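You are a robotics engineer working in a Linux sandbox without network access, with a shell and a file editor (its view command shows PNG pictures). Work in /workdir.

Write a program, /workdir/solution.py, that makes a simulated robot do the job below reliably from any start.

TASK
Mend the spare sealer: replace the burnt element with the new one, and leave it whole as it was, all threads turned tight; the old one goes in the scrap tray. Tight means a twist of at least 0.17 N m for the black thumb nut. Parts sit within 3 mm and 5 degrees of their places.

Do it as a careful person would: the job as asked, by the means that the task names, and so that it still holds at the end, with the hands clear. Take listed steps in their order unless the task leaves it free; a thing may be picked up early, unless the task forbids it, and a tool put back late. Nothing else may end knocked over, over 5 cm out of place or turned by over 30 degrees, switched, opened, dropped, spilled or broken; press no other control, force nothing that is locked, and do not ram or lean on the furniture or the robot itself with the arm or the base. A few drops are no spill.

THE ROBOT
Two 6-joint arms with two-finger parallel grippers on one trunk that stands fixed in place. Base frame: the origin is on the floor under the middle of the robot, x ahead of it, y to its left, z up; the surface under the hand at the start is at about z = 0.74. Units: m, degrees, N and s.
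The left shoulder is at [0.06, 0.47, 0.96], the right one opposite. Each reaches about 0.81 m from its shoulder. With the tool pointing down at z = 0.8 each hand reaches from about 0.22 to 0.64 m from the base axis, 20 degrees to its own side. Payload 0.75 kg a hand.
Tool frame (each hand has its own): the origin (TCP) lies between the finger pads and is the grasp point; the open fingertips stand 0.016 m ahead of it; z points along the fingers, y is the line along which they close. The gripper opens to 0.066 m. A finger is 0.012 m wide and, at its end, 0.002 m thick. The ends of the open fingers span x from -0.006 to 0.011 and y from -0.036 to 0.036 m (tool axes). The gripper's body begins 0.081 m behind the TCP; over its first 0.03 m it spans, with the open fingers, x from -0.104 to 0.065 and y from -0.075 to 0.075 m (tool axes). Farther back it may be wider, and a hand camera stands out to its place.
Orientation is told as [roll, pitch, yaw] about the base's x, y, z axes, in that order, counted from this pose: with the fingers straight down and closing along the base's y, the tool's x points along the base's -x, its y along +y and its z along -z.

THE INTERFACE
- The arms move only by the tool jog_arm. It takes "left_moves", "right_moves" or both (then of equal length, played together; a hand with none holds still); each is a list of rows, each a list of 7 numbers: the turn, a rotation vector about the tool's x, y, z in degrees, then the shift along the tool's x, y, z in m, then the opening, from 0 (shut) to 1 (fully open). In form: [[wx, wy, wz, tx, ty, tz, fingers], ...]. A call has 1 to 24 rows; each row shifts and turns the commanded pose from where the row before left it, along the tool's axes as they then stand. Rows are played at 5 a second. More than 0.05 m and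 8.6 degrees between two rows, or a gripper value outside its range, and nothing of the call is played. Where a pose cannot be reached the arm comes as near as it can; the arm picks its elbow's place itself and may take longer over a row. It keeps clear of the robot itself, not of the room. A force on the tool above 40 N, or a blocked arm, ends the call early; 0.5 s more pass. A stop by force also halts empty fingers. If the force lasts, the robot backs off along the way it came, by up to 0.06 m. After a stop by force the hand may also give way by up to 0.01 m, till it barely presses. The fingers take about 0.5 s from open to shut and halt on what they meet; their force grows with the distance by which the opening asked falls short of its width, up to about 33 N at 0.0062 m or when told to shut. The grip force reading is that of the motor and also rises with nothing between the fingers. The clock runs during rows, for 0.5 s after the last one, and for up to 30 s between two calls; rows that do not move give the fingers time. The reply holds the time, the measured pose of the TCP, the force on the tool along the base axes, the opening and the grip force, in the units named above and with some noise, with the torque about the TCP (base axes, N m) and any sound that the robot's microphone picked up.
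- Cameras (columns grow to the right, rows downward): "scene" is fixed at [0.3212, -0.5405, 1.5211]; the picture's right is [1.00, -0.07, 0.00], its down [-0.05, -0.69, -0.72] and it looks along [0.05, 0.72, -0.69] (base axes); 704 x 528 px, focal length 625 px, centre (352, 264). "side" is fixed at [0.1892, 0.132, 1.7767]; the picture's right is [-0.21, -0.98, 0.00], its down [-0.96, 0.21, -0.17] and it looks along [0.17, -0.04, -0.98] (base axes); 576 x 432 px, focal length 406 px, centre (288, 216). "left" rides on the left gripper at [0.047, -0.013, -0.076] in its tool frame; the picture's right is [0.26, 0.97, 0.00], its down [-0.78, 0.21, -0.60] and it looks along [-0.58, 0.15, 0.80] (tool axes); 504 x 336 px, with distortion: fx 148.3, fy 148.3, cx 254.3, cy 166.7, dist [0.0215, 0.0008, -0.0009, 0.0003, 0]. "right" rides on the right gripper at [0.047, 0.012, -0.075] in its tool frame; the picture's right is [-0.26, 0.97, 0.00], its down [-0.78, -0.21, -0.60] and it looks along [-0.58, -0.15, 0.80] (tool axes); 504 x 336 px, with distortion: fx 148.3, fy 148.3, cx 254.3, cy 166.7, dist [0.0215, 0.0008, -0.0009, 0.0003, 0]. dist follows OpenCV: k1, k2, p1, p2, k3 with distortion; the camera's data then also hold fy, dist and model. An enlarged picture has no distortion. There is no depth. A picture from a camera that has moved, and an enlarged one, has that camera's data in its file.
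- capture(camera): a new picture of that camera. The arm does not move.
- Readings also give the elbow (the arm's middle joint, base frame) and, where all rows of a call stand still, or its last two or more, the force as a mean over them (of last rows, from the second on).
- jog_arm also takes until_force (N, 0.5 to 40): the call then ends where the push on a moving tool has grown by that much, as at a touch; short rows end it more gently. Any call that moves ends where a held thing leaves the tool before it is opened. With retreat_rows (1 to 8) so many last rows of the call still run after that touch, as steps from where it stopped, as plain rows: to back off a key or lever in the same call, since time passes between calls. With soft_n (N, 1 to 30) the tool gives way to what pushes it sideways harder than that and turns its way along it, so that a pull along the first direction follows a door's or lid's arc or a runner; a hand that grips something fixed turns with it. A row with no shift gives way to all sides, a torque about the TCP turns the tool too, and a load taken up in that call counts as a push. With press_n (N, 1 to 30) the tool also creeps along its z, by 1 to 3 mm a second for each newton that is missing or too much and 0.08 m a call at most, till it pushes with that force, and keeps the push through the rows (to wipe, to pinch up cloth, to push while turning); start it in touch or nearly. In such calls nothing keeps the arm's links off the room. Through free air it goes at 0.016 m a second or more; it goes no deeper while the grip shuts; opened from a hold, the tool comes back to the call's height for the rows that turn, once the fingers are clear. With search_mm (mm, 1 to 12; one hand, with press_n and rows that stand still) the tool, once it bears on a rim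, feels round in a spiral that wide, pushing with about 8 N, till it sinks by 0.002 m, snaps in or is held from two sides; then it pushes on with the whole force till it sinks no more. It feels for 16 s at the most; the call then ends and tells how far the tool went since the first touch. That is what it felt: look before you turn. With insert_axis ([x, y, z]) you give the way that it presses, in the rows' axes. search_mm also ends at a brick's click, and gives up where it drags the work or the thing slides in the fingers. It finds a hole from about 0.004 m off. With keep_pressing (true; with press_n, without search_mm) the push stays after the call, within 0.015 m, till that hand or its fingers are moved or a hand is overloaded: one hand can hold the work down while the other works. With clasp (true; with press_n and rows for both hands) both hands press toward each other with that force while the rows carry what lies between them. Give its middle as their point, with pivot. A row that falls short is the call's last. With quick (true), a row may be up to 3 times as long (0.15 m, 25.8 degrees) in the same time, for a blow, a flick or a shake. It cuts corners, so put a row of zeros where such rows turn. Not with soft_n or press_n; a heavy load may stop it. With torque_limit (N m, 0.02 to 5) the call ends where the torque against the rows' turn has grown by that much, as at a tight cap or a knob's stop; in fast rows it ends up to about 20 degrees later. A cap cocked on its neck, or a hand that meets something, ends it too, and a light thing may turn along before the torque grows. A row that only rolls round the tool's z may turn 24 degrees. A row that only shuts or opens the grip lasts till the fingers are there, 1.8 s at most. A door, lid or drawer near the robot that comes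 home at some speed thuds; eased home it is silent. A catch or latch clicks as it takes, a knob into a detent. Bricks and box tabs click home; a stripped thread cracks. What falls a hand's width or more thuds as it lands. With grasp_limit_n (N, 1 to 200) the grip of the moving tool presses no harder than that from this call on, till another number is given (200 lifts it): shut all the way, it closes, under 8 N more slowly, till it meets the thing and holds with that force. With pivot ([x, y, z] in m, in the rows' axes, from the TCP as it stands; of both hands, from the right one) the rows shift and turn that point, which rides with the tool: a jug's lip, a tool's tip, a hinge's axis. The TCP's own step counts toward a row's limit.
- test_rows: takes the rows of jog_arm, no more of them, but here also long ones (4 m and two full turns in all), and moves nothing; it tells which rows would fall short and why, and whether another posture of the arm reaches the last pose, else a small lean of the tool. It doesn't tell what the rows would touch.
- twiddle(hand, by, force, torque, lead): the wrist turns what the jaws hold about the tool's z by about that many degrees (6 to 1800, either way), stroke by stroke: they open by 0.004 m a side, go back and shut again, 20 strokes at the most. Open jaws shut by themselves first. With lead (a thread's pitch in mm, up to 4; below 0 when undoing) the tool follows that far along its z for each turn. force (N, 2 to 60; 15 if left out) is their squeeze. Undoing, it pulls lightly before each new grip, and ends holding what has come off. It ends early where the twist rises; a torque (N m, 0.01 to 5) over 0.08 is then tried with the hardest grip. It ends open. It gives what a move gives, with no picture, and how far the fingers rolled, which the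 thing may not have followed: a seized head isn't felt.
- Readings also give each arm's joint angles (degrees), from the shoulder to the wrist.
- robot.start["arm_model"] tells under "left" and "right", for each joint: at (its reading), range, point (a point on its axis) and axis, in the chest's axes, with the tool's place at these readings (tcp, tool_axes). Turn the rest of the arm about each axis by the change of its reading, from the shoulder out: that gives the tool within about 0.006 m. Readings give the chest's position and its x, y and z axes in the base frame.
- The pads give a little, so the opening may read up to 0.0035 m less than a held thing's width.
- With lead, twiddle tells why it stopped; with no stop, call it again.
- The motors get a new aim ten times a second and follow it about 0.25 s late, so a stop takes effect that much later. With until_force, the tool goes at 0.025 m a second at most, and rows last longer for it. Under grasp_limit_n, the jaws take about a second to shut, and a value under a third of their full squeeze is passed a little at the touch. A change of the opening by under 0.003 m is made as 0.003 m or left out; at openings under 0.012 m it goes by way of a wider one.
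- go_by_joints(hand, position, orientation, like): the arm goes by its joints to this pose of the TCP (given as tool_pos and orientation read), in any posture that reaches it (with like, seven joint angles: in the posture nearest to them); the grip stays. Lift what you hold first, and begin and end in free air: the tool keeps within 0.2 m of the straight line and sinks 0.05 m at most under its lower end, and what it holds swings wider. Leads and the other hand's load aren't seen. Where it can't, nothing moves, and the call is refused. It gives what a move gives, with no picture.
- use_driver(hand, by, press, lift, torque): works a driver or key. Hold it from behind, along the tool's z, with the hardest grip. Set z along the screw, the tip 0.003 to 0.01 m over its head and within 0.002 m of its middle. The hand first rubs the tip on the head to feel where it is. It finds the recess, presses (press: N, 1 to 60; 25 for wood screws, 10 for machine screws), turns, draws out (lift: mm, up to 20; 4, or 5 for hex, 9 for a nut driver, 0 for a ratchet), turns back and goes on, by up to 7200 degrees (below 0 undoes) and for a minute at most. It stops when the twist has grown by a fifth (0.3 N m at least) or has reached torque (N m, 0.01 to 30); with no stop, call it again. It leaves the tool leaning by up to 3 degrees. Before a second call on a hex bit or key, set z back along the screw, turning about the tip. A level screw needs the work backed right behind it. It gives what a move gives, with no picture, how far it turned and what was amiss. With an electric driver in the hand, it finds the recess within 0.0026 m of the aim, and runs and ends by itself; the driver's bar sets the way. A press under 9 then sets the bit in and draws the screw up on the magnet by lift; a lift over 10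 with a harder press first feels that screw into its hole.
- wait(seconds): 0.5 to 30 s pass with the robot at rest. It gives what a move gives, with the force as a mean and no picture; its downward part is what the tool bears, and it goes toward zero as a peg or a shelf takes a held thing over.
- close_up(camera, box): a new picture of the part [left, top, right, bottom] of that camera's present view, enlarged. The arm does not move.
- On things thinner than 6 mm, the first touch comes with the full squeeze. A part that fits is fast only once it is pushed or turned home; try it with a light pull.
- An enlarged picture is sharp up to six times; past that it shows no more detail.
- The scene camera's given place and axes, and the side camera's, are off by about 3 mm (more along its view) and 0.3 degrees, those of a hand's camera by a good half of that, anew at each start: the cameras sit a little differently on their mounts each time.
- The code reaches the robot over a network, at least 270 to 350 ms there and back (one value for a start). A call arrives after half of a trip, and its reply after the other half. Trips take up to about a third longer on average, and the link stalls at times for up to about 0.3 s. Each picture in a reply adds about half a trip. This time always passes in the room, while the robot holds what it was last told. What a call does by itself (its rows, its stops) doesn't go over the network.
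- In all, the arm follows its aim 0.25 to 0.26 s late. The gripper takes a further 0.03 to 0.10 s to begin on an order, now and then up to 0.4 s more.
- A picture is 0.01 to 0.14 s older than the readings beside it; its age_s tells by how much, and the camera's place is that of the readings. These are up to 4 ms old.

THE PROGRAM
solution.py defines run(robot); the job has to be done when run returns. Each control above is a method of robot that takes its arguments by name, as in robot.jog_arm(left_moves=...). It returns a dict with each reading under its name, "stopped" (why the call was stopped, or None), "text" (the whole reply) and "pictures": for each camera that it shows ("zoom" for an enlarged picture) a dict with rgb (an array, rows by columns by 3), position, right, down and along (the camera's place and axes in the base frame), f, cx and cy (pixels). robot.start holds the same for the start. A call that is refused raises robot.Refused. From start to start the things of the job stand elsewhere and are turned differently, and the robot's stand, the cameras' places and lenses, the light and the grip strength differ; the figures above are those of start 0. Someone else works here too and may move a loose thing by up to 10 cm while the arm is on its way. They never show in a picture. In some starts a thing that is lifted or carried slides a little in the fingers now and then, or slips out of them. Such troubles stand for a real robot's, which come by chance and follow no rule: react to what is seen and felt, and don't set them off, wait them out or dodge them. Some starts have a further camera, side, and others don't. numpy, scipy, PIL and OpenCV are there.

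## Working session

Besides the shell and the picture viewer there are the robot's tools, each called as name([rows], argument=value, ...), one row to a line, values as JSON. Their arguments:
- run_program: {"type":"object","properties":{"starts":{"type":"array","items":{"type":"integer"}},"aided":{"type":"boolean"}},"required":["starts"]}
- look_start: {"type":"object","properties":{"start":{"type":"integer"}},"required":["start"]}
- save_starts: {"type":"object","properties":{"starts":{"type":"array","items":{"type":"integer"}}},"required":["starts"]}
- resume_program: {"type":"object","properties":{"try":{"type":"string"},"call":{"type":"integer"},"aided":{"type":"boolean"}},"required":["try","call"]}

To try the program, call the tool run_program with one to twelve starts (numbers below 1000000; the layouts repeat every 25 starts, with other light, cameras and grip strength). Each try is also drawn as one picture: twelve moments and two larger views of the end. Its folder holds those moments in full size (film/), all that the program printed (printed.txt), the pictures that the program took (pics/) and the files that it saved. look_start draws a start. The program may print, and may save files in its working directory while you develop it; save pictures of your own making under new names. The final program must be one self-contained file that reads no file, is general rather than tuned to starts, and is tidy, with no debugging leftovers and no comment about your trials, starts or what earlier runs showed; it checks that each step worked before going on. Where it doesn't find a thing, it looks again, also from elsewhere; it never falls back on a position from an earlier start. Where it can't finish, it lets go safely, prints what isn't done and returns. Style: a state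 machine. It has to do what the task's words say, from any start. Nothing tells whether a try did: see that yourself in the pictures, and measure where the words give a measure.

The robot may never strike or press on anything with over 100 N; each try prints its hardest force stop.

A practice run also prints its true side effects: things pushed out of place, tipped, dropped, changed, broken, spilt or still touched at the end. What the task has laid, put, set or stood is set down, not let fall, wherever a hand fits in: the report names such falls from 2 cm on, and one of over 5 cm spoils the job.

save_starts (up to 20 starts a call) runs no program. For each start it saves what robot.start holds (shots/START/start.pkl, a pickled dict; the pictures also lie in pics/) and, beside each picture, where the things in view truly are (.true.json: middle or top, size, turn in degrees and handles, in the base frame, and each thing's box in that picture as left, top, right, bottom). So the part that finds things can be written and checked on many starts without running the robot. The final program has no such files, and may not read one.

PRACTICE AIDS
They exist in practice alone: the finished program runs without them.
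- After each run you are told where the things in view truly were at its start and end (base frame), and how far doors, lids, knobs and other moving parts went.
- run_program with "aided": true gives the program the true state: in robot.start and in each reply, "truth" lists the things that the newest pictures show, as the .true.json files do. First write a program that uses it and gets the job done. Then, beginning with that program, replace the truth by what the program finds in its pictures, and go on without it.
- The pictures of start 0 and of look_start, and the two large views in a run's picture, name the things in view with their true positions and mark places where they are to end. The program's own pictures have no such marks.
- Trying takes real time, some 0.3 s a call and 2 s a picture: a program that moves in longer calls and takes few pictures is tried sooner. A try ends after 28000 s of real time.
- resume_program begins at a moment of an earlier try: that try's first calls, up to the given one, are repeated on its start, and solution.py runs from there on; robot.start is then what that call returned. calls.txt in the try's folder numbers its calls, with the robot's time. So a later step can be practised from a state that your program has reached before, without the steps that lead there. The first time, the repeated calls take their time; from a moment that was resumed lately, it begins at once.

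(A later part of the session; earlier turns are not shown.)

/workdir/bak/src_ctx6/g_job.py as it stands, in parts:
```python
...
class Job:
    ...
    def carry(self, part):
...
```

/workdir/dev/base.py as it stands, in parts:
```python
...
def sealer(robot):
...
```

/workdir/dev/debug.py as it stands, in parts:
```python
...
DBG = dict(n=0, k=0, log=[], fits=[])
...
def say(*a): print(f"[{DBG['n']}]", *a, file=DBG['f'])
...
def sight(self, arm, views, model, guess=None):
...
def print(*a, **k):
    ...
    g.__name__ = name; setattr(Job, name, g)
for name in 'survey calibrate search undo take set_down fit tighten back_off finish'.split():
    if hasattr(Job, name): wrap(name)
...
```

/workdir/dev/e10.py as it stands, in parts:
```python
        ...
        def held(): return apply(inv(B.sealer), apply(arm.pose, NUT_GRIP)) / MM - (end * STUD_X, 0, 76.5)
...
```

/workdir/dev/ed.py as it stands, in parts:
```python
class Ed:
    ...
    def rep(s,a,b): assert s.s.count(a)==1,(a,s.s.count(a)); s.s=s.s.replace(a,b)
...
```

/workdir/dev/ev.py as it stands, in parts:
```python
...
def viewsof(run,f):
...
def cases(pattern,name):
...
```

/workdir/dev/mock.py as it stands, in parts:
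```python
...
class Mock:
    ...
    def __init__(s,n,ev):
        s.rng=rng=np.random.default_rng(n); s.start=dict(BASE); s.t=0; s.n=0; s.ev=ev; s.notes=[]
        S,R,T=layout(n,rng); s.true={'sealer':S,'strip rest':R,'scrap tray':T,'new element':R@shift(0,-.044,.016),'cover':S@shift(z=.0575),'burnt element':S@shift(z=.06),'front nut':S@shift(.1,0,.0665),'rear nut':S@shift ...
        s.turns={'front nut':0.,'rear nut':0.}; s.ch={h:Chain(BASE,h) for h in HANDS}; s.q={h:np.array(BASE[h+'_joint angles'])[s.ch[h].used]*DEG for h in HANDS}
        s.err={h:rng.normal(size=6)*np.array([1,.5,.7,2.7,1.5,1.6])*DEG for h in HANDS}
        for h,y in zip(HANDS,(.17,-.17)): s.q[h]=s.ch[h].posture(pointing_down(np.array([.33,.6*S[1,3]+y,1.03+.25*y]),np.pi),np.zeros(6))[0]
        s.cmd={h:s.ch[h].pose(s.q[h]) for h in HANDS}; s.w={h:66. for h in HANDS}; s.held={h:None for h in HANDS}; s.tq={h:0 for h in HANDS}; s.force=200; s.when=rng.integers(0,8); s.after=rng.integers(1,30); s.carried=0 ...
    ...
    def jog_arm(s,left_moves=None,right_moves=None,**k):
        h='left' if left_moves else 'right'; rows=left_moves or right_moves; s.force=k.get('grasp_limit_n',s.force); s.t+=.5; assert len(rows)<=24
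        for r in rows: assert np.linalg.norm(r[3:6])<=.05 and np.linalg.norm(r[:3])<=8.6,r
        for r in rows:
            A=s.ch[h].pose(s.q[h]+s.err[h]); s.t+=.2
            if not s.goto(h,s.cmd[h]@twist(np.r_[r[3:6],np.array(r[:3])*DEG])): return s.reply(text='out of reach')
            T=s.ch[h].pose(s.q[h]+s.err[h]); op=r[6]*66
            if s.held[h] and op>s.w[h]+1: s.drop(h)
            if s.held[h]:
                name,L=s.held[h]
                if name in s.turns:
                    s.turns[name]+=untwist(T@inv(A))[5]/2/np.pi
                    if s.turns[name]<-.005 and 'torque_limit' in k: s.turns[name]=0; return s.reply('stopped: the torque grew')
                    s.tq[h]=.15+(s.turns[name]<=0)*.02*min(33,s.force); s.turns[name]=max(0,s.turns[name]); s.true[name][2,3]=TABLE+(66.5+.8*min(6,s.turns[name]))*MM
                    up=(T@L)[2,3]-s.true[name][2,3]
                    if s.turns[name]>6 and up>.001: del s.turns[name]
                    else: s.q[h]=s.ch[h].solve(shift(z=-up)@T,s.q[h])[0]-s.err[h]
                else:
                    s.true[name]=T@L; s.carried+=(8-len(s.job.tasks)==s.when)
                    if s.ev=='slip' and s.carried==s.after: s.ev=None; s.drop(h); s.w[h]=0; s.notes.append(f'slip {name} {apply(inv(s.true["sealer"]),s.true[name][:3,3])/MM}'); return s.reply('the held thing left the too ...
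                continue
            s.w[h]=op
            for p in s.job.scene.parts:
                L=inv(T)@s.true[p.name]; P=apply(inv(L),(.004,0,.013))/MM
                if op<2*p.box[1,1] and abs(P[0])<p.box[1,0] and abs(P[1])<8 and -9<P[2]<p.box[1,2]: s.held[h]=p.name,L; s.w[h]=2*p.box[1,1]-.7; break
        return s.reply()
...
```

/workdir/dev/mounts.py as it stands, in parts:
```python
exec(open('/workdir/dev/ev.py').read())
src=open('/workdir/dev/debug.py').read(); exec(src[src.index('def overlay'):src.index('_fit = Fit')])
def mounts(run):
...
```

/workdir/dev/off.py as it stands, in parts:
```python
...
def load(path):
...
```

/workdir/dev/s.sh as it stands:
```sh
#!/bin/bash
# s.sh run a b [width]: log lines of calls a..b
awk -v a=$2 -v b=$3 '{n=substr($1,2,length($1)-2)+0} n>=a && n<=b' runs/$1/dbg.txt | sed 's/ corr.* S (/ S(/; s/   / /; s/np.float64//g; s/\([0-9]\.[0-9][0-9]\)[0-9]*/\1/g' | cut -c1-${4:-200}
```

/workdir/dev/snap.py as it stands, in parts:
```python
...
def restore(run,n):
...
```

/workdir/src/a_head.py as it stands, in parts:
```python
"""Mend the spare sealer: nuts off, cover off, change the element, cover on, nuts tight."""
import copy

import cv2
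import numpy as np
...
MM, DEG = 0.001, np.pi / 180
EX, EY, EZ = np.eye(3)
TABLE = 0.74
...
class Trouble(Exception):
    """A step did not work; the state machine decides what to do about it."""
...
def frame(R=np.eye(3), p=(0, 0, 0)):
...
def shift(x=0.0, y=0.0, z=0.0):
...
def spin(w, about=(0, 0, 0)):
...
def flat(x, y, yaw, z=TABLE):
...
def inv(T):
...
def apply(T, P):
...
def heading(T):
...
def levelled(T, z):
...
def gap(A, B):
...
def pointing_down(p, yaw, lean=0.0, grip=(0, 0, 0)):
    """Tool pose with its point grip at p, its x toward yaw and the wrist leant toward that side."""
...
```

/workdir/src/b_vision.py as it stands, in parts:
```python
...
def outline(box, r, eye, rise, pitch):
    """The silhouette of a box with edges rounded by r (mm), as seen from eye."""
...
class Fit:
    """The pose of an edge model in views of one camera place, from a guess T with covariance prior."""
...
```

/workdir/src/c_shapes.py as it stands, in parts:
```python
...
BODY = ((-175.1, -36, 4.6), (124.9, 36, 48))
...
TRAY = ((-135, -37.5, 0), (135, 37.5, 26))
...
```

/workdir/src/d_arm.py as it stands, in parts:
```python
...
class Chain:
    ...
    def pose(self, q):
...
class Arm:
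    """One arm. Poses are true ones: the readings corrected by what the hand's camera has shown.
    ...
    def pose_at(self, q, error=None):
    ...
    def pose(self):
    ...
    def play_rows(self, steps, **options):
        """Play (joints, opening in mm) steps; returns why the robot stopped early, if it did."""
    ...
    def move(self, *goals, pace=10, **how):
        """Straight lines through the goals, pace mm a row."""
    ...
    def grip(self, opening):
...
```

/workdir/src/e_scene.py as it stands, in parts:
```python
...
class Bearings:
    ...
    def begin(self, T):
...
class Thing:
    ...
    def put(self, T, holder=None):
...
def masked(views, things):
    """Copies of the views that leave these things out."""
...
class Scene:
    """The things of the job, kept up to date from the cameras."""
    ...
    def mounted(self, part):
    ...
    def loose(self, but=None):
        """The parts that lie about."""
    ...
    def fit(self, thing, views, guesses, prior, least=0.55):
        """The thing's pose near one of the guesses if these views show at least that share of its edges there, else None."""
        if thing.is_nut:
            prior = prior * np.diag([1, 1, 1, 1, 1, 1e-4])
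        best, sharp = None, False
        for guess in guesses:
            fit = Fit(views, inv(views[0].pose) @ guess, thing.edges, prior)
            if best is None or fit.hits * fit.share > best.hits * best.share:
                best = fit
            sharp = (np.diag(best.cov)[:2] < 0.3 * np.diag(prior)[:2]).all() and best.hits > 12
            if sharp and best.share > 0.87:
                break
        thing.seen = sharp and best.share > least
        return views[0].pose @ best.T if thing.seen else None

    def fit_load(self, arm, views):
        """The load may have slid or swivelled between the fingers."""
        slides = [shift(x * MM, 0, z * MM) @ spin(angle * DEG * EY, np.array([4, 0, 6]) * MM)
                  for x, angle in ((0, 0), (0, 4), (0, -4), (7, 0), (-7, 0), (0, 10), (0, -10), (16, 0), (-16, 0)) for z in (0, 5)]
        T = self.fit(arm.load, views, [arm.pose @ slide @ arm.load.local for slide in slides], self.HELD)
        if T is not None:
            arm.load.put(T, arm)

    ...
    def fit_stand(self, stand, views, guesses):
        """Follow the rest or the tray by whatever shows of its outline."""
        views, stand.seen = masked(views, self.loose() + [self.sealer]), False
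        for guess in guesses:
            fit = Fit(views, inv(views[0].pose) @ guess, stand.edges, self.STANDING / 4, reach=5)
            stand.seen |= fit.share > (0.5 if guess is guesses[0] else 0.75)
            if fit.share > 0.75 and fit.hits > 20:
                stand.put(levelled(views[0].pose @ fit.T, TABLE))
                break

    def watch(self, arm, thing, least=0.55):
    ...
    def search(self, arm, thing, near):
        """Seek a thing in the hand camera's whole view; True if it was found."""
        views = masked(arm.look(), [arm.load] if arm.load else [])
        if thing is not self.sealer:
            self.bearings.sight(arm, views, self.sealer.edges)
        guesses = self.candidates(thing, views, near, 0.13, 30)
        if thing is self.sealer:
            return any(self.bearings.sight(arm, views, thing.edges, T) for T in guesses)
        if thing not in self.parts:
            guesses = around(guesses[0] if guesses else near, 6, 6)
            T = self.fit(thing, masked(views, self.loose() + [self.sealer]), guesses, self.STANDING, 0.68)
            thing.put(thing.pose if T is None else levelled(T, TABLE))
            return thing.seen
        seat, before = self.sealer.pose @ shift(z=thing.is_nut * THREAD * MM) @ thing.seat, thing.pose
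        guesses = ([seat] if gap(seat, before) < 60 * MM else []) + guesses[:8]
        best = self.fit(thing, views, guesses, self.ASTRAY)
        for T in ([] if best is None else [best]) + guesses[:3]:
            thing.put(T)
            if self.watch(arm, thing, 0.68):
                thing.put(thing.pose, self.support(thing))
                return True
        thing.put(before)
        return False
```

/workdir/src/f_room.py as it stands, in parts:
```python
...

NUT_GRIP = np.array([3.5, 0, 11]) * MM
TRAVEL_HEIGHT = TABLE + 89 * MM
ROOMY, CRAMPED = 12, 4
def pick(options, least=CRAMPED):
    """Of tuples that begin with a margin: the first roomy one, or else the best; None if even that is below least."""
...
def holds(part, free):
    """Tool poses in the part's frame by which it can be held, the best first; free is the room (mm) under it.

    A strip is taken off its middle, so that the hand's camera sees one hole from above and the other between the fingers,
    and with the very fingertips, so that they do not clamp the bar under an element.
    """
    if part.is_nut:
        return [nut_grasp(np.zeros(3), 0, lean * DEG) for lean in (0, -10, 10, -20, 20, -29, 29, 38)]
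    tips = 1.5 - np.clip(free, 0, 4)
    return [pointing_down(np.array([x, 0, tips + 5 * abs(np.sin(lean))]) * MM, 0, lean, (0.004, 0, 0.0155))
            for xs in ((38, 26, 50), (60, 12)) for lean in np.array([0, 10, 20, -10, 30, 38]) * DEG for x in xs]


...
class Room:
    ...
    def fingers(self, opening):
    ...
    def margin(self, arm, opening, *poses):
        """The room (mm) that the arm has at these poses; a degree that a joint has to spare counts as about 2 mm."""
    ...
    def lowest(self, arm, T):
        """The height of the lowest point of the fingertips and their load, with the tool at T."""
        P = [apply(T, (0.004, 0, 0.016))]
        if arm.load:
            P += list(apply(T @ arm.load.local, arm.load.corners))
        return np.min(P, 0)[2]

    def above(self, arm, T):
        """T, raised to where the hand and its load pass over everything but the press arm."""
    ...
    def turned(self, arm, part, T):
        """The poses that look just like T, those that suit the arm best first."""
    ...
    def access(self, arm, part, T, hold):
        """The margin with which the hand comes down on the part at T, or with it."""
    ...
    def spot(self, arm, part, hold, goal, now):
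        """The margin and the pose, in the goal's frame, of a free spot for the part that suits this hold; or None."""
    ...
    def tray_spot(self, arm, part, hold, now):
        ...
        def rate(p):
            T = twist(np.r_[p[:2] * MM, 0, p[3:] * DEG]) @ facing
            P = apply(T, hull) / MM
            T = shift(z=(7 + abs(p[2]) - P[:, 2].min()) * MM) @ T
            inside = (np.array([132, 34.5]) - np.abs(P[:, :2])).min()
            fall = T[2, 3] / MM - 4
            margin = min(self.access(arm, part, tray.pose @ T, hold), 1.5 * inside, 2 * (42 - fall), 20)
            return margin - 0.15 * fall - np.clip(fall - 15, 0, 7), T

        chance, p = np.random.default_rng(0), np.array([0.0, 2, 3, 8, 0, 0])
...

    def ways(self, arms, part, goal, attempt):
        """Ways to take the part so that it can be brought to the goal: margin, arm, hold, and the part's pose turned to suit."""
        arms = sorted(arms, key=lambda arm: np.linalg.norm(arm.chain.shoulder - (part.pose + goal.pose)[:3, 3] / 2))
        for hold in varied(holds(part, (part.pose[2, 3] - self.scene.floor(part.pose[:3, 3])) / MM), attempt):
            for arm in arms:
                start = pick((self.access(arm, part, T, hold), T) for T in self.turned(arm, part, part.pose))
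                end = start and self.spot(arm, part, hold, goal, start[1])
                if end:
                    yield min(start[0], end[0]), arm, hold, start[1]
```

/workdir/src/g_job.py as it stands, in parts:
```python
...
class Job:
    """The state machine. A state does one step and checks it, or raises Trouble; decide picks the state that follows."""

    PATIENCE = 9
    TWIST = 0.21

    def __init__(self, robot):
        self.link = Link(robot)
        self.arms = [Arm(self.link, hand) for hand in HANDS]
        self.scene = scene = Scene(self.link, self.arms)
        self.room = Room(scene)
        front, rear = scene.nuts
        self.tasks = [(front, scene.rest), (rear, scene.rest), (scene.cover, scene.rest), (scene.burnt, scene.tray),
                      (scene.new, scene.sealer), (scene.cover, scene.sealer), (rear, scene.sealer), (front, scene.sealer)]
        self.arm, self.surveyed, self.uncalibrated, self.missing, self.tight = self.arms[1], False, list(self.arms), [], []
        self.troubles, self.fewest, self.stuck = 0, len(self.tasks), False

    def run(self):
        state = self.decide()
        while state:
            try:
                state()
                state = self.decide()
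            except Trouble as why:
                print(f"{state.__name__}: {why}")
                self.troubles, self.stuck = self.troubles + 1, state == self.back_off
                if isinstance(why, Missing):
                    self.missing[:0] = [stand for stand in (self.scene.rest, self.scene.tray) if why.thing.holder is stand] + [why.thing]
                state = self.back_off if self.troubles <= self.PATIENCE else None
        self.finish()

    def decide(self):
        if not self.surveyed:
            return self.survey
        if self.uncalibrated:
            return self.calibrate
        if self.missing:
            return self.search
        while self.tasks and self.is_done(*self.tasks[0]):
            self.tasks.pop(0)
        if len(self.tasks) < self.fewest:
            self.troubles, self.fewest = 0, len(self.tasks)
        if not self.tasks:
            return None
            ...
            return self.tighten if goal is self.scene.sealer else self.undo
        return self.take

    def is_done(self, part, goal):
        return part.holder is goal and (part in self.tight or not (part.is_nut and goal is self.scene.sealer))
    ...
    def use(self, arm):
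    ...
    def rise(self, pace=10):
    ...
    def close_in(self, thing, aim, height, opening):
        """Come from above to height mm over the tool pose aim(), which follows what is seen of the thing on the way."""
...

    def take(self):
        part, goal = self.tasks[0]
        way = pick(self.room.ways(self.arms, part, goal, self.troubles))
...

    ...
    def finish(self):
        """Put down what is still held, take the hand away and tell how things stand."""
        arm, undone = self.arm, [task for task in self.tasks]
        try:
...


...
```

View /tmp/a.png

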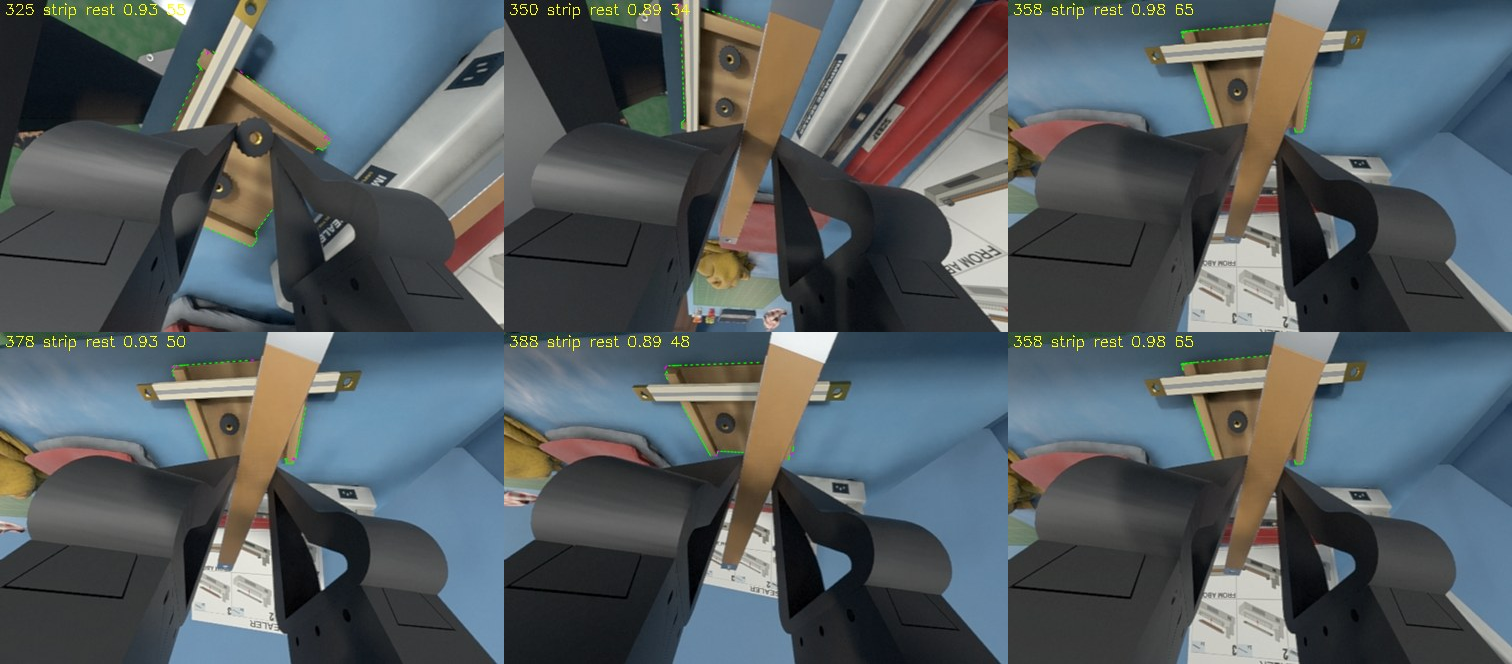

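```bash
cd /workdir && cat > /tmp/a.py <<'E'
import os
exec(open('/workdir/dev/ev.py').read())
rows=[]
for name in('strip rest','scrap tray'):
  for run,f in cases('023_*',name):
    n=f['n'][0]
    sn=[int(os.path.basename(p)[4:8]) for p in glob.glob(run+'/snap*.pkl')]; sn=[k for k in sn if k<n]
    if n<45 or not sn: continue
    J=restore(run,max(sn)); st=J.scene.rest if name=='strip rest' else J.scene.tray; V=viewsof(run,f)
    g=lambda T:Fit(V,inv(V[0].pose)@T,st.edges,Scene.STANDING/4,reach=5)
    a=g(st.pose); b=max((g(st.pose@shift(*d)) for d in((.05,0),(-.05,0))),key=lambda f:f.share); c=g(st.pose@shift(.03,.03))
    rows.append((name[6:],run[-2:],n,round(a.seen),round(a.share,2),round(b.seen),round(b.share,2),round(c.share,2)))
for k in('rest','tray'):
    R=[r for r in rows if r[0]==k]; print(k,len(R),'seen pct',np.percentile([r[3] for r in R],[0,10,50,90]),'share',np.percentile([r[4] for r in R],[0,5,10,50]).round(2).tolist(),'shifted x',np.percentile([r[6] for r in R],[10,50,90]).round(2).tolist(),'diag',np.percentile([r[7] for r in R],[10,50,90]).round(2).tolist())
    print([tuple(map(float,r[1:5])) for r in R if r[4]<.72])
E
python /tmp/a.py
```

```text
rest 117 seen pct [ 0.  10.2 48.  69. ] share [0.0, 0.55, 0.69, 0.92] shifted x [0.0, 0.3, 0.44] diag [0.0, 0.0, 0.0]
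[(25.0, 354.0, 0.0, 0.0), (25.0, 364.0, 0.0, 0.0), (25.0, 374.0, 0.0, 0.0), (25.0, 388.0, 64.0, 0.56), (25.0, 390.0, 32.0, 0.5), (25.0, 399.0, 0.0, 0.0), (25.0, 413.0, 62.0, 0.68), (25.0, 419.0, 0.0, 0.0), (33.0, 339.0, 33.0, 0.7), (53.0, 175.0, 70.0, 0.59), (53.0, 193.0, 40.0, 0.57), (55.0, 333.0, 45.0, 0.58), (59.0, 689.0, 62.0, 0.65)]
tray 44 seen pct [ 9.  16.3 32.  52.7] share [0.53, 0.63, 0.67, 0.84] shifted x [0.57, 0.74, 1.0] diag [0.0, 0.0, 0.22]
[(25.0, 445.0, 15.0, 0.67), (35.0, 402.0, 22.0, 0.68), (52.0, 389.0, 32.0, 0.66), (53.0, 412.0, 29.0, 0.62), (54.0, 445.0, 34.0, 0.53), (59.0, 379.0, 32.0, 0.53)]
```

View /workdir/runs/023_start31/film/11_891s.png

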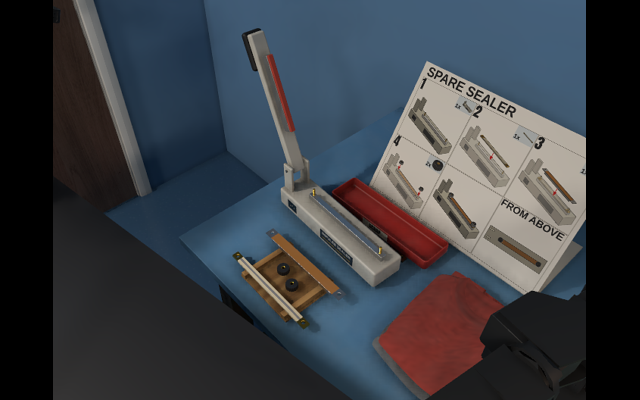

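```bash
cd /workdir && dev/s.sh 023_start59 630 700 150 | grep -v -E "truth|sight" | head -32; cat > /tmp/a.py <<'E'
import os,re
exec(open('/workdir/dev/ev.py').read())
J=restore('runs/023_start59',649); a=J.arm; p=a.load
print(a.hand, 'lean', np.degrees(np.arcsin(p.local[0,2])), 'roll', np.degrees(np.arcsin(p.local[1,2])))
for arm in J.arms:
  print(arm.hand,[round(max(J.room.access(arm,p,T,h) for T in J.room.turned(arm,p,J.scene.sealer.pose@p.seat)),1) for h in holds(p,0)+[inv(p.local)]])
out=[]
for run in sorted(glob.glob('runs/02[23]_*')):
    txt=open(run+'/dbg.txt').read()
    for m in re.finditer(r"\[(\d+)\]   truth ([^\n]*)\n\[\d+\] STATE (fit|set_down) \[\('(\w+) nut",txt):
        J=restore(run,int(m[1])); p=J.arm.load
        if not p: continue
        t=[(float(z),float(k)) for z,k in re.findall(r"nut \([-\d.]+ [-\d.]+ ([-\d.]+)\) \S+ ([\d.]+)",m[2]) if float(z)>825]
        if t: out.append((round(float(np.degrees(np.arccos(p.pose[2,2]))),1),t[0][1]))
print(out)
E
python /tmp/a.py
```

```text
[631] see rear nut  True 0.85 41 n2/9 moved (0.1 -0.2 -0.4 0.0 0.1 0.0) sd (0.4 0.3 0.7) onS (-99.9 0.0 67.1)
[631] STATE take [('front nut', 'sealer')] t=1208
[634] see front nut  True 0.84 40 n7/10 moved (-0.1 0.5 1.4 -0.0 0.1 -0.0) sd (0.5 0.3 1.9) onS (-9.1 -133.4 6.4)
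[638] see front nut  True 0.83 40 n4/10 moved (0.3 0.4 1.2 -0.1 -0.4 -0.0) sd (0.5 0.3 0.9) onS (-10.3 -133.9 6.2)
[649] see front nut held True 0.88 38 n2/3 moved (0.6 -0.2 -1.2 0.2 -3.3 0.0) sd (0.9 0.4 1.2) onS (-12.6 -133.9 87.8)
[649] STATE fit [('front nut', 'sealer')] t=1234
[649] TROUBLE the left hand cannot bring the front nut to the sealer
[649] STATE back_off [('front nut', 'sealer')] t=1234
[649] STATE fit [('front nut', 'sealer')] t=1234
[649] TROUBLE the left hand cannot bring the front nut to the sealer
[649] STATE back_off [('front nut', 'sealer')] t=1234
[649] STATE fit [('front nut', 'sealer')] t=1234
[649] TROUBLE the left hand cannot bring the front nut to the sealer
[649] STATE back_off [('front nut', 'sealer')] t=1234
[649] STATE set_down [('front nut', 'strip rest')] t=1234
[652] see front nut held True 0.85 36 n1/18 moved (-0.8 -0.2 -0.9 0.3 1.7 0.0) sd (0.7 0.4 1.0) onS (-11.8 -132.6 132.4)
[652] track strip rest True 0.93 67 moved (1.1 0.1 0.3) onS (-30.9 -132.9)
[656] see front nut held True 0.84 36 n0/18 moved (0.1 0.3 0.1 0.2 0.4 -0.0) sd (0.7 0.4 1.0) onS (-11.1 -132.8 34.9)
[656] track strip rest True 0.76 39 moved (-1.0 -0.0 -0.3) onS (-31.9 -133.1)
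[662] see front nut  True 0.73 35 n0/10 moved (-0.7 -0.0 0.9 0.0 -0.1 -0.0) sd (0.5 0.3 1.6) onS (-11.3 -134.6 5.9)
[662] STATE take [('front nut', 'sealer')] t=1251
[665] see front nut  True 0.83 40 n2/10 moved (0.5 -0.1 1.7 0.1 -0.0 0.0) sd (0.5 0.3 1.9) onS (-11.2 -134.5 6.7)
[669] see front nut  True 0.81 39 n0/10 moved (-0.0 0.4 0.4 0.2 -0.2 0.0) sd (0.5 0.3 0.9) onS (-11.7 -134.6 5.4)
[677] see front nut held True 0.90 38 n2/3 moved (0.9 -0.4 0.1 0.2 -2.7 0.0) sd (0.9 0.4 1.2) onS (-12.8 -134.8 89.0)
[677] STATE fit [('front nut', 'sealer')] t=1273
[681] see front nut held True 0.87 36 n2/18 moved (0.6 0.8 0.8 -0.2 -0.7 0.0) sd (0.9 0.4 1.2) onS (101.0 0.9 86.8)
[681] track strip rest True 0.95 52 moved (2.6 0.9 0.5) onS (-29.5 -131.8)
[681] TROUBLE the left hand cannot reach there
[681] STATE back_off [('front nut', 'sealer')] t=1281
[682] STATE fit [('front nut', 'sealer')] t=1284
[682] TROUBLE the left hand cannot bring the front nut to the sealer
[682] STATE back_off [('front nut', 'sealer')] t=1284
left lean 6.616810757422037 roll 0.4579963998885775
left [np.float64(-26.9), np.float64(17.3), np.float64(7.7), np.float64(35.8), np.float64(37.2), np.float64(46.5), np.float64(50.8), np.float64(50.2), np.float64(-1.0)]
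right [np.float64(-42.7), np.float64(-28.0), np.float64(-31.1), np.float64(12.3), np.float64(4.4), np.float64(33.5), np.float64(32.7), np.float64(43.2), np.float64(-32.7)]
[(22.5, 1.0), (26.7, 0.0), (8.1, 0.0), (7.6, 0.0), (4.4, 0.0), (46.3, 1.0), (6.6, 0.0), (4.5, 0.0), (1.3, 1.0), (41.5, 0.0), (31.0, 1.0), (26.0, 0.0), (4.9, 0.0), (6.6, 0.0), (33.0, 1.0), (26.7, 0.0), (7.0, 0.0), (14.7, 0.0), (28.9, 0.0), (19.4, 0.0), (10.0, 0.0), (10.7, 0.0), (25.5, 1.0), (20.8, 1.0), (11.9, 0.0), (14.0, 0.0), (3.8, 1.0), (27.8, 1.0), (9.7, 0.0), (2.0, 0.0), (12.6, 1.0), (16.8, 1.0), (7.1, 0.0), (4.3, 0.0), (8.3, 1.0), (17.2, 0.0), (6.7, 0.0), (9.0, 0.0), (30.4, 0.0), (26.6, 0.0), (8.3, 0.0), (5.7, 0.0), (5.7, 0.0), (5.7, 0.0), (5.7, 0.0), (6.5, 0.0), (5.5, 3.0), (5.5, 3.0), (5.5, 3.0), (11.0, 0.0), (2.4, 2.0), (31.5, 0.0), (7.1, 0.0), (3.2, 0.0)]
```

```bash
cd /workdir && cat dev/ed.py && cat > /tmp/e.py <<'E'
from dev.ed import *
with Ed(E) as e:
    e.rep('''        """The load may have slid or swivelled between the fingers."""
        slides = [shift(x * MM, 0, z * MM) @ spin(angle * DEG * EY, np.array([4, 0, 6]) * MM)
                  for x, angle in ((0, 0), (0, 4), (0, -4), (7, 0), (-7, 0), (0, 10), (0, -10), (16, 0), (-16, 0)) for z in (0, 5)]
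''','''        """The load may have slid between the fingers, and a strip may have swivelled too."""
        moves = ((3, 0), (-3, 0)) if arm.load.is_nut else ((0, 4), (0, -4), (7, 0), (-7, 0), (0, 10), (0, -10), (16, 0), (-16, 0))
        slides = [shift(x * MM, 0, z * MM) @ spin(angle * DEG * EY, np.array([4, 0, 6]) * MM) for x, angle in ((0, 0), *moves) for z in (0, 5)]
''')
    e.rep('np.diag([1, 1, 1, 1, 1, 1e-4])','np.diag([1, 1, 1, 0.1, 0.1, 1e-4])')
    e.rep('''        """Follow the rest or the tray by whatever shows of its outline."""
        views, stand.seen = masked(views, self.loose() + [self.sealer]), False
        for guess in guesses:
            fit = Fit(views, inv(views[0].pose) @ guess, stand.edges, self.STANDING / 4, reach=5)
            stand.seen |= fit.share > (0.5 if guess is guesses[0] else 0.75)
            if fit.share > 0.75 and fit.hits > 20:
                stand.put(levelled(views[0].pose @ fit.T, TABLE))
                break
''','''        """Follow the rest or the tray by whatever shows of its outline; it is gone only if much of that is amiss."""
        views, fits = masked(views, self.loose() + [self.sealer]), []
        for guess in guesses:
            fit = Fit(views, inv(views[0].pose) @ guess, stand.edges, self.STANDING / 4, reach=5)
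            if fit.share > 0.75 and fit.hits > max([20] + [first.hits + 8 for first in fits[:1]]):
                stand.put(levelled(views[0].pose @ fit.T, TABLE))
                stand.seen = True
                return
            fits.append(fit)
        stand.seen = fits[0].seen - fits[0].hits < max(fits[0].hits, 14)
''')
with Ed(F) as e:
    e.rep('''NUT_GRIP = np.array([3.5, 0, 11]) * MM
''','''TIPS, NUT_GRIP = np.array([(4, 0, 15.5), (3.5, 0, 11)]) * MM
''')
    e.rep('0, lean, (0.004, 0, 0.0155))','0, lean, TIPS)')
    e.rep('[apply(T, (0.004, 0, 0.016))]','[apply(T, TIPS)]')
    e.rep('''    def ways(self, arms, part, goal, attempt):''','''    def slot(self):
        """The width (mm) of the slot between the sealer and the tray behind it, at the tray's two ends."""
        corners = np.array([(x, TRAY[0][1], 0) for x, _, _ in TRAY]) * MM
        return apply(inv(self.sealer.pose) @ self.scene.tray.pose, corners)[:, 1] / MM - BODY[1][1]

    def pulls(self, arms, most):
        """Ways to draw the tray up to the sealer, by most mm, with shut fingers inside its near wall.

        Each is a margin, an arm, and the first and last tool pose in the sealer's frame.
        """
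        wall = np.array([np.clip(1.5 * np.diff(self.slot())[0], -40, 40), TRAY[0][1], 0]) * MM
        x, y, _ = apply(inv(self.sealer.pose) @ self.scene.tray.pose, wall) / MM

        def tool(y, lean, roll):
            point = np.array([x, y, 13]) * MM
            return spin(roll * EY, point) @ pointing_down(point, -np.pi / 2, lean, TIPS)

        for lean, roll, arm in product(np.array([0, 7, 14, 22]) * DEG, np.array([0, 10, 18]) * DEG, arms):
            stop = max(BODY[1][1] + 12 + 33 * np.tan(lean), y + 10 + 13 * np.tan(lean) - most)
            first, last = tool(y + 28, lean + 12 * DEG, -arm.side * roll), tool(stop, lean, -arm.side * roll)
            low = [self.sealer.pose @ T for T in (first, last)]
            yield self.margin(arm, 0, *low, *[self.above(arm, T) for T in low]), arm, first, last

    def ways(self, arms, part, goal, attempt):''')
with Ed(A) as e:
    e.rep('import copy\n','import copy\nfrom itertools import product\n')
with Ed(G) as e:
    e.rep('''        self.troubles, self.fewest, self.stuck = 0, len(self.tasks), False
''','''        self.troubles, self.fewest, self.stuck, self.skipped, self.leeway = 0, len(self.tasks), False, [], 42
''')
    e.rep('''                state = self.back_off if self.troubles <= self.PATIENCE else None
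''','''                state = self.back_off if self.troubles <= self.PATIENCE or self.skip() else None
''')
    e.rep('''        return self.take

''','''        if goal is self.scene.tray and self.scene.mounted(part) and 12 < self.room.slot().max() < 1.6 * self.leeway:
            return self.draw_up
        return self.take

    def skip(self):
        """Give up on a burnt element that is out of the sealer, so that the sealer is made whole all the same."""
        burnt = self.scene.burnt
        if not self.tasks or self.tasks[0][0] is not burnt or burnt.holder is not None:
            return False
        self.skipped, self.tasks = [(burnt, self.scene.tray)], [task for task in self.tasks if task[0] is not burnt]
        self.missing, self.troubles = [thing for thing in self.missing if thing not in self.skipped[0]], 0
        return True

''')
    e.rep('''    def take(self):
''','''    def draw_up(self):
        """Close the slot between the sealer and the tray, where the fingers could not reach a fallen element."""
        scene, width = self.scene, self.room.slot().mean()
        pull = pick(self.room.pulls(self.arms, self.leeway))
        if pull is None or self.troubles > 2:
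            self.leeway = 0
            return
        _, arm, first, last = pull
        inside = inv(scene.tray.pose) @ scene.sealer.pose @ first
        self.use(arm)
        self.close_in(scene.tray, lambda: scene.tray.pose @ inside, 40, 0)
        arm.move(scene.tray.pose @ inside, pace=6)
        way = min(width, self.leeway)
        self.leeway -= way
        scene.tray.put(shift(*-way * MM * scene.sealer.pose[:3, 1]) @ scene.tray.pose)
        self.missing.append(scene.tray)
        arm.move(scene.sealer.pose @ last, pace=3, free=False)
        self.rise()

    def take(self):
''')
    e.rep('''self.arm, [task for task in self.tasks]''','''self.arm, self.skipped + self.tasks''')
E
PYTHONPATH=. python /tmp/e.py && python - <<'E'
s=open('/workdir/dev/mock.py').read()
s=s.replace("""            if s.held[h] and op>s.w[h]+1""","""            P=apply(inv(s.true['scrap tray']),apply(T,TIPS))/MM
            if not s.held[h] and op<1 and P[2]<25 and abs(P[0])<130 and -36<P[1]<-26:
                S=s.true['sealer']; L=inv(S)@s.true['scrap tray']; L[1,3]+=(P[1]+26)*MM; m=max(L[1,3]/MM-73.5,0)/135; s.true['scrap tray']=S@flat(*L[:2,3],np.clip(heading(L),-m,m),0)
            if s.held[h] and op>s.w[h]+1""")
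open('/workdir/dev/mock.py','w').write(s)
E
cat > /tmp/a.py <<'E'
import os
__name__='x'
exec(open('/workdir/dev/mock.py').read())
for n in range(int(sys.argv[1]),int(sys.argv[2])):
    M=Mock(n,None); J=M.job=Job(M); s=J.scene; s.bearings.begin(M.true['sealer']); s.rest.put(M.true['strip rest']); s.tray.put(M.true['scrap tray']); s.new.put(M.true['new element'],s.rest)
    for a in J.arms: a.error[:6]=M.err[a.hand]
    for p,T in((s.cover,shift(0,.038,.016)),(s.nuts[0],shift(.02,0,.005)),(s.nuts[1],shift(-.02,0,.005))): p.holder,p.local=s.rest,T
    def plan():
        w=pick(J.room.ways(J.arms,s.burnt,s.tray,0))
        if not w: return None
        m,T=J.room.spot(w[1],s.burnt,w[2],s.tray,w[3]); return f'{w[1].hand[0]} m{m:.0f} x{w[2][0,3]/MM:.0f} lean{np.degrees(np.arcsin(-w[2][0,2])):.0f} fall{T[2,3]/MM-4:.0f} tilt{np.degrees(np.arccos(T[2,2])):.0f}'
    before=plan(); p=pick(J.room.pulls(J.arms,42)); g=J.room.slot()
    if p:
        l=np.arcsin(p[3][1,2]); y=apply(p[3],TIPS)[1]/MM-10-13*np.tan(l); L=inv(s.sealer.pose)@s.tray.pose; s.tray.put(s.sealer.pose@shift(L[0,3],(y+37.5)*MM))
    print(n,g,before,'|',p and f'{p[1].hand[0]} m{p[0]:.0f} lean{l/DEG:.0f} roll{np.degrees(np.arcsin(p[3][0,2])):.0f} gap{y-36:.0f}','|',plan(),flush=True)
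E
python /tmp/a.py 0 12 > /tmp/o1 & python /tmp/a.py 12 24 > /tmp/o2; wait; cat /tmp/o1 /tmp/o2
```

```text
class Ed:
    def __init__(s,p): s.p=p; s.s=open(p).read()
    def __enter__(s): return s
    def __exit__(s,e,*a):
        if e is None: open(s.p,'w').write(s.s)
    def rep(s,a,b): assert s.s.count(a)==1,(a,s.s.count(a)); s.s=s.s.replace(a,b)
    def cut(s,a,b,new): assert s.s.count(a)==1,(a,s.s.count(a)); i=s.s.index(a); j=s.s.index(b,i); s.s=s.s[:i]+new+s.s[j:]
A,B,C,D,E,F,G=['/workdir/src/'+f+'.py' for f in 'a_head b_vision c_shapes d_arm e_scene f_room g_job'.split()]
0 [32.7 50.2] l m17 x34 lean-0 fall14 tilt16 | l m15 lean0 roll18 gap2 | l m17 x34 lean-0 fall16 tilt5
1 [28.9 56. ] r m18 x34 lean-0 fall13 tilt16 | r m19 lean0 roll0 gap4 | r m18 x34 lean-0 fall14 tilt5
2 [21.  51.9] l m14 x34 lean-0 fall15 tilt12 | l m8 lean7 roll18 gap4 | l m17 x34 lean-0 fall13 tilt9
3 [46.3 19. ] l m12 x56 lean-0 fall15 tilt20 | l m12 lean7 roll-0 gap4 | l m14 x34 lean-0 fall15 tilt13
4 [55.4 23.4] r m13 x34 lean-0 fall15 tilt16 | r m14 lean7 roll-18 gap4 | r m16 x34 lean-0 fall15 tilt10
5 [39.7 51.9] l m13 x37 lean10 fall16 tilt19 | l m5 lean14 roll17 gap7 | l m15 x37 lean10 fall15 tilt10
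6 [19.5 35.7] r m19 x34 lean-0 fall7 tilt8 | r m21 lean0 roll0 gap2 | r m18 x34 lean-0 fall12 tilt3
7 [48.4 39.6] l m12 x34 lean-0 fall15 tilt24 | l m13 lean7 roll10 gap4 | l m14 x34 lean-0 fall16 tilt11
8 [41.2 47.8] l m19 x34 lean-0 fall7 tilt8 | l m18 lean0 roll0 gap3 | l m19 x34 lean-0 fall6 tilt4
9 [29.4 42.3] l m19 x34 lean-0 fall8 tilt6 | l m21 lean0 roll10 gap2 | l m18 x34 lean-0 fall13 tilt3
10 [46.5 41.5] l m18 x34 lean-0 fall13 tilt13 | l m22 lean0 roll10 gap2 | l m18 x34 lean-0 fall13 tilt3
11 [56.6 41.8] r m18 x34 lean-0 fall12 tilt17 | r m16 lean0 roll-18 gap8 | r m19 x34 lean-0 fall9 tilt7
12 [33.  56.6] l m17 x34 lean-0 fall15 tilt17 | l m15 lean7 roll18 gap6 | l m18 x34 lean-0 fall13 tilt7
13 [29.2 61.1] l m18 x34 lean-0 fall11 tilt15 | l m13 lean0 roll18 gap8 | l m19 x34 lean-0 fall9 tilt6
14 [34.5 39.3] l m19 x34 lean-0 fall8 tilt10 | l m22 lean0 roll10 gap2 | l m18 x34 lean-0 fall13 tilt3
15 [21.3 52.6] l m12 x37 lean10 fall15 tilt13 | l m7 lean7 roll18 gap4 | l m15 x34 lean-0 fall14 tilt11
16 [19.4 39.4] l m14 x49 lean10 fall15 tilt10 | r m5 lean0 roll-18 gap2 | l m12 x46 lean-0 fall15 tilt12
17 [58.  26.1] r m18 x34 lean-0 fall11 tilt13 | r m15 lean7 roll-18 gap5 | r m18 x34 lean-0 fall13 tilt6
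18 [49.7 24.8] r m19 x34 lean-0 fall7 tilt7 | r m20 lean0 roll-18 gap2 | r m18 x34 lean-0 fall11 tilt2
19 [20.6 48. ] r m19 x34 lean-0 fall8 tilt8 | r m26 lean0 roll0 gap2 | r m18 x34 lean-0 fall12 tilt2
20 [42.7 39.3] r m18 x34 lean-0 fall11 tilt15 | r m17 lean0 roll-10 gap2 | r m17 x34 lean-0 fall15 tilt7
21 [40.  51.6] r m18 x34 lean-0 fall12 tilt17 | r m12 lean0 roll0 gap5 | r m18 x34 lean-0 fall10 tilt7
22 [27.6 31.3] l m15 x34 lean-0 fall14 tilt13 | l m12 lean0 roll18 gap2 | l m13 x34 lean-0 fall14 tilt6
23 [42.4 40.4] r m15 x46 lean-0 fall16 tilt18 | r m12 lean7 roll-18 gap4 | r m15 x34 lean-0 fall15 tilt9
```

```bash
cd /workdir && cat > /tmp/e.py <<'E'
from dev.ed import *
with Ed(E) as e:
    e.rep('''            self.bearings.sight(arm, views, self.sealer.edges)
''','''            self.bearings.sight(arm, views, self.sealer.edges)
        if thing in (self.rest, self.tray):
            views = masked(views, [self.sealer])
''')
    e.rep('masked(views, self.loose() + [self.sealer]), guesses, self.STANDING, 0.68)','masked(views, self.loose()), guesses, self.STANDING, 0.68)')
with Ed(F) as e:
    e.rep('''            return margin - 0.15 * fall - np.clip(fall - 15, 0, 7), T
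''','''            return min(margin, 0.25 * margin + 10) + 3 - 0.3 * fall - np.clip(fall - 15, 0, 7), T
''')
    e.rep('''    def pulls(self, arms, most):''','''    def pulls(self, arms, most):''')
with Ed(G) as e:
    e.rep('self.skipped, self.leeway = 0, len(self.tasks), False, [], 42','self.skipped, self.drawn_from = 0, len(self.tasks), False, [], []')
    e.rep('''self.scene.mounted(part) and 12 < self.room.slot().max() < 1.6 * self.leeway:''','''self.scene.mounted(part) and self.room.slot().mean() > 10 and len(self.drawn_from) < 3:''')
    e.cut('''        scene, width = self.scene, self.room.slot().mean()''','''    def take(self):''','''        tray, sealer, width = self.scene.tray, self.scene.sealer, self.room.slot().mean()
        self.drawn_from.append(tray.pose)
        leeway = self.LEEWAY - gap(tray.pose, self.drawn_from[0]) / MM
        pull = leeway > max(5, width - 15) and pick(self.room.pulls(self.arms, leeway))
        if not pull:
            return
        _, arm, first, last = pull
        inside = inv(tray.pose) @ sealer.pose @ first
        self.use(arm)
        self.close_in(tray, lambda: tray.pose @ inside, 50, 50)
        arm.grip(0)
        arm.move(tray.pose @ inside, pace=6)
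        self.missing.append(tray)
        arm.move(sealer.pose @ last, pace=3, free=False)
        self.rise()

''')
    e.rep('''    TWIST = 0.21
''','''    TWIST = 0.21
    LEEWAY = 42
''')
with Ed('/workdir/dev/debug.py') as e:
    e.rep('search undo take','search undo draw_up take')
E
PYTHONPATH=. python /tmp/e.py; python /tmp/a.py 0 6 | cut -d'|' -f1,3 > /tmp/o1 & python /tmp/a.py 6 12 | cut -d'|' -f1,3  > /tmp/o2; wait; cat /tmp/o1 /tmp/o2; python dev/mock.py 0:4 & python dev/mock.py 4:8; wait
```

```text
0 [32.7 50.2] l m14 x34 lean-0 fall10 tilt16 | l m14 x34 lean-0 fall12 tilt6
1 [28.9 56. ] r m15 x34 lean-0 fall10 tilt18 | r m14 x34 lean-0 fall9 tilt3
2 [21.  51.9] l m13 x34 lean-0 fall11 tilt15 | l m15 x34 lean-0 fall8 tilt9
3 [46.3 19. ] l m12 x37 lean10 fall14 tilt21 | l m13 x34 lean-0 fall12 tilt11
4 [55.4 23.4] r m13 x34 lean-0 fall11 tilt15 | r m15 x34 lean-0 fall8 tilt9
5 [39.7 51.9] l m13 x37 lean10 fall13 tilt20 | l m13 x37 lean10 fall11 tilt9
6 [19.5 35.7] r m16 x34 lean-0 fall7 tilt6 | r m16 x34 lean-0 fall6 tilt2
7 [48.4 39.6] l m12 x34 lean-0 fall14 tilt24 | l m12 x22 lean-0 fall15 tilt13
8 [41.2 47.8] l m16 x34 lean-0 fall7 tilt8 | l m16 x34 lean-0 fall6 tilt4
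9 [29.4 42.3] l m16 x34 lean-0 fall8 tilt6 | l m16 x34 lean-0 fall6 tilt2
10 [46.5 41.5] l m15 x34 lean-0 fall9 tilt14 | l m15 x34 lean-0 fall6 tilt0
11 [56.6 41.8] r m15 x34 lean-0 fall10 tilt18 | r m16 x34 lean-0 fall8 tilt5
0 OK 1118s cpu 19 | 
4 OK 1143s cpu 19 | 
1 OK 1155s cpu 19 | 
5 OK 1122s cpu 19 | 
6 OK 1114s cpu 18 | 
2 OK 1140s cpu 19 | 
7 OK 1121s cpu 18 | 
3 OK 1128s cpu 18 | 
```

```bash
cd /workdir && cat > dev/drop.py <<'E'
# practice only: let go of a load part way along a carry. DBG['drops'] = [(name, y_S in mm), ...]
_follow2 = Arm.follow
def follow2(self, path, opening=None, hold=1, free=True, **k):
    if self.load and DBG.get('drops') and DBG['drops'][0][0] in self.load.name:
        ys = np.array([(inv(DBG['sealer'].pose) @ self.pose_at(q) @ self.load.local)[1, 3] / MM for q in [self.aim] + path]) - DBG['drops'][0][1]
        if ys[0] * ys[-1] < 0:
            i = int(np.argmax(ys * ys[0] < 0)); Q = [self.aim] + path; q = Q[i - 1] + (Q[i] - Q[i - 1]) * ys[i - 1] / (ys[i - 1] - ys[i]); say('DROP', DBG['drops'].pop(0))
            self.play_rows([(p, 0) for p in path[:i - 1] + [q]] + [(q, 45)] * 3); self.grip(0); raise Trouble('practice drop')
    return _follow2(self, path, opening, hold, free, **k)
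Arm.follow = follow2
_sinit = Scene.__init__
def sinit(self, *a): _sinit(self, *a); DBG['sealer'] = self.sealer
Scene.__init__ = sinit
E
./mk.py runs/023_start31 382 stop=4
```

```text
(no output)
```

resume_program(try="023_start31", call=382, aided=true)

```text
start 31: the program ran to its end; ended at 887 s after 70 calls; force stops 0; side effects: none; picture: runs/024_start31/film.png
truly, at the start (base frame, m): spare sealer middle [0.481, -0.058, 0.796], turned -102.0 degrees; new element middle [0.284, -0.048, 0.758], turned -100.0 degrees; jaw cover middle [0.476, -0.082, 0.802], turned -102.0 degrees; black thumb nut middle [0.497, 0.015, 0.814], turned -102.0 degrees; black thumb nut middle [0.454, -0.18, 0.814], turned -102.0 degrees; scrap tray top [0.57, -0.123, 0.744], turned -99.0 degrees; spare sealer arm middle [0.524, 0.138, 0.985], turned to 115.0 degrees (shut 0.0, open 115.0); folded red t-shirt middle [0.406, -0.376, 0.771], turned -98.0 degrees; folded grey t-shirt middle [0.404, -0.372, 0.75], turned -100.0 degrees; strip rest middle [0.327, -0.056, 0.748], turned -100.0 degrees; sealer leaflet middle [0.703, -0.25, 0.873], turned -99.0 degrees; scrap tray middle [0.57, -0.123, 0.753], turned -99.0 degrees; yellow t-shirt middle [0.29, -0.6, 0.77], its own corners (two of the hem, then the upper outer ends) [[0.217, -0.567, 0.742], [0.275, -0.626, 0.744], [0.265, -0.683, 0.741], [0.25, -0.503, 0.741]], the middle of its top edge [0.383, -0.64, 0.749], 17% lying open
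truly, at the end (base frame, m): spare sealer middle [0.48, -0.058, 0.796], turned -103.0 degrees; new element middle [0.284, -0.048, 0.758], turned -100.0 degrees; jaw cover middle [0.368, -0.063, 0.761], turned -100.0 degrees; black thumb nut middle [0.336, -0.038, 0.752], turned -152.0 degrees; black thumb nut middle [0.319, -0.075, 0.752], turned -62.0 degrees; burnt element middle [0.538, -0.116, 0.746], turned -101.0 degrees; scrap tray top [0.546, -0.121, 0.744], turned -103.0 degrees; scrap tray middle [0.546, -0.121, 0.753], turned -103.0 degrees; sealer leaflet middle [0.703, -0.25, 0.873], turned -99.0 degrees; strip rest middle [0.327, -0.056, 0.748], turned -100.0 degrees; folded red t-shirt middle [0.406, -0.376, 0.771], turned -98.0 degrees; folded grey t-shirt middle [0.404, -0.372, 0.75], turned -100.0 degrees; spare sealer arm middle [0.525, 0.138, 0.985], turned to 115.0 degrees (shut 0.0, open 115.0)
truly, parts that move: spare sealer arm turns from 0 (shut) to 115 (open) degrees: 115 at the start, 115 to 115 on the way, 115 at the end
```

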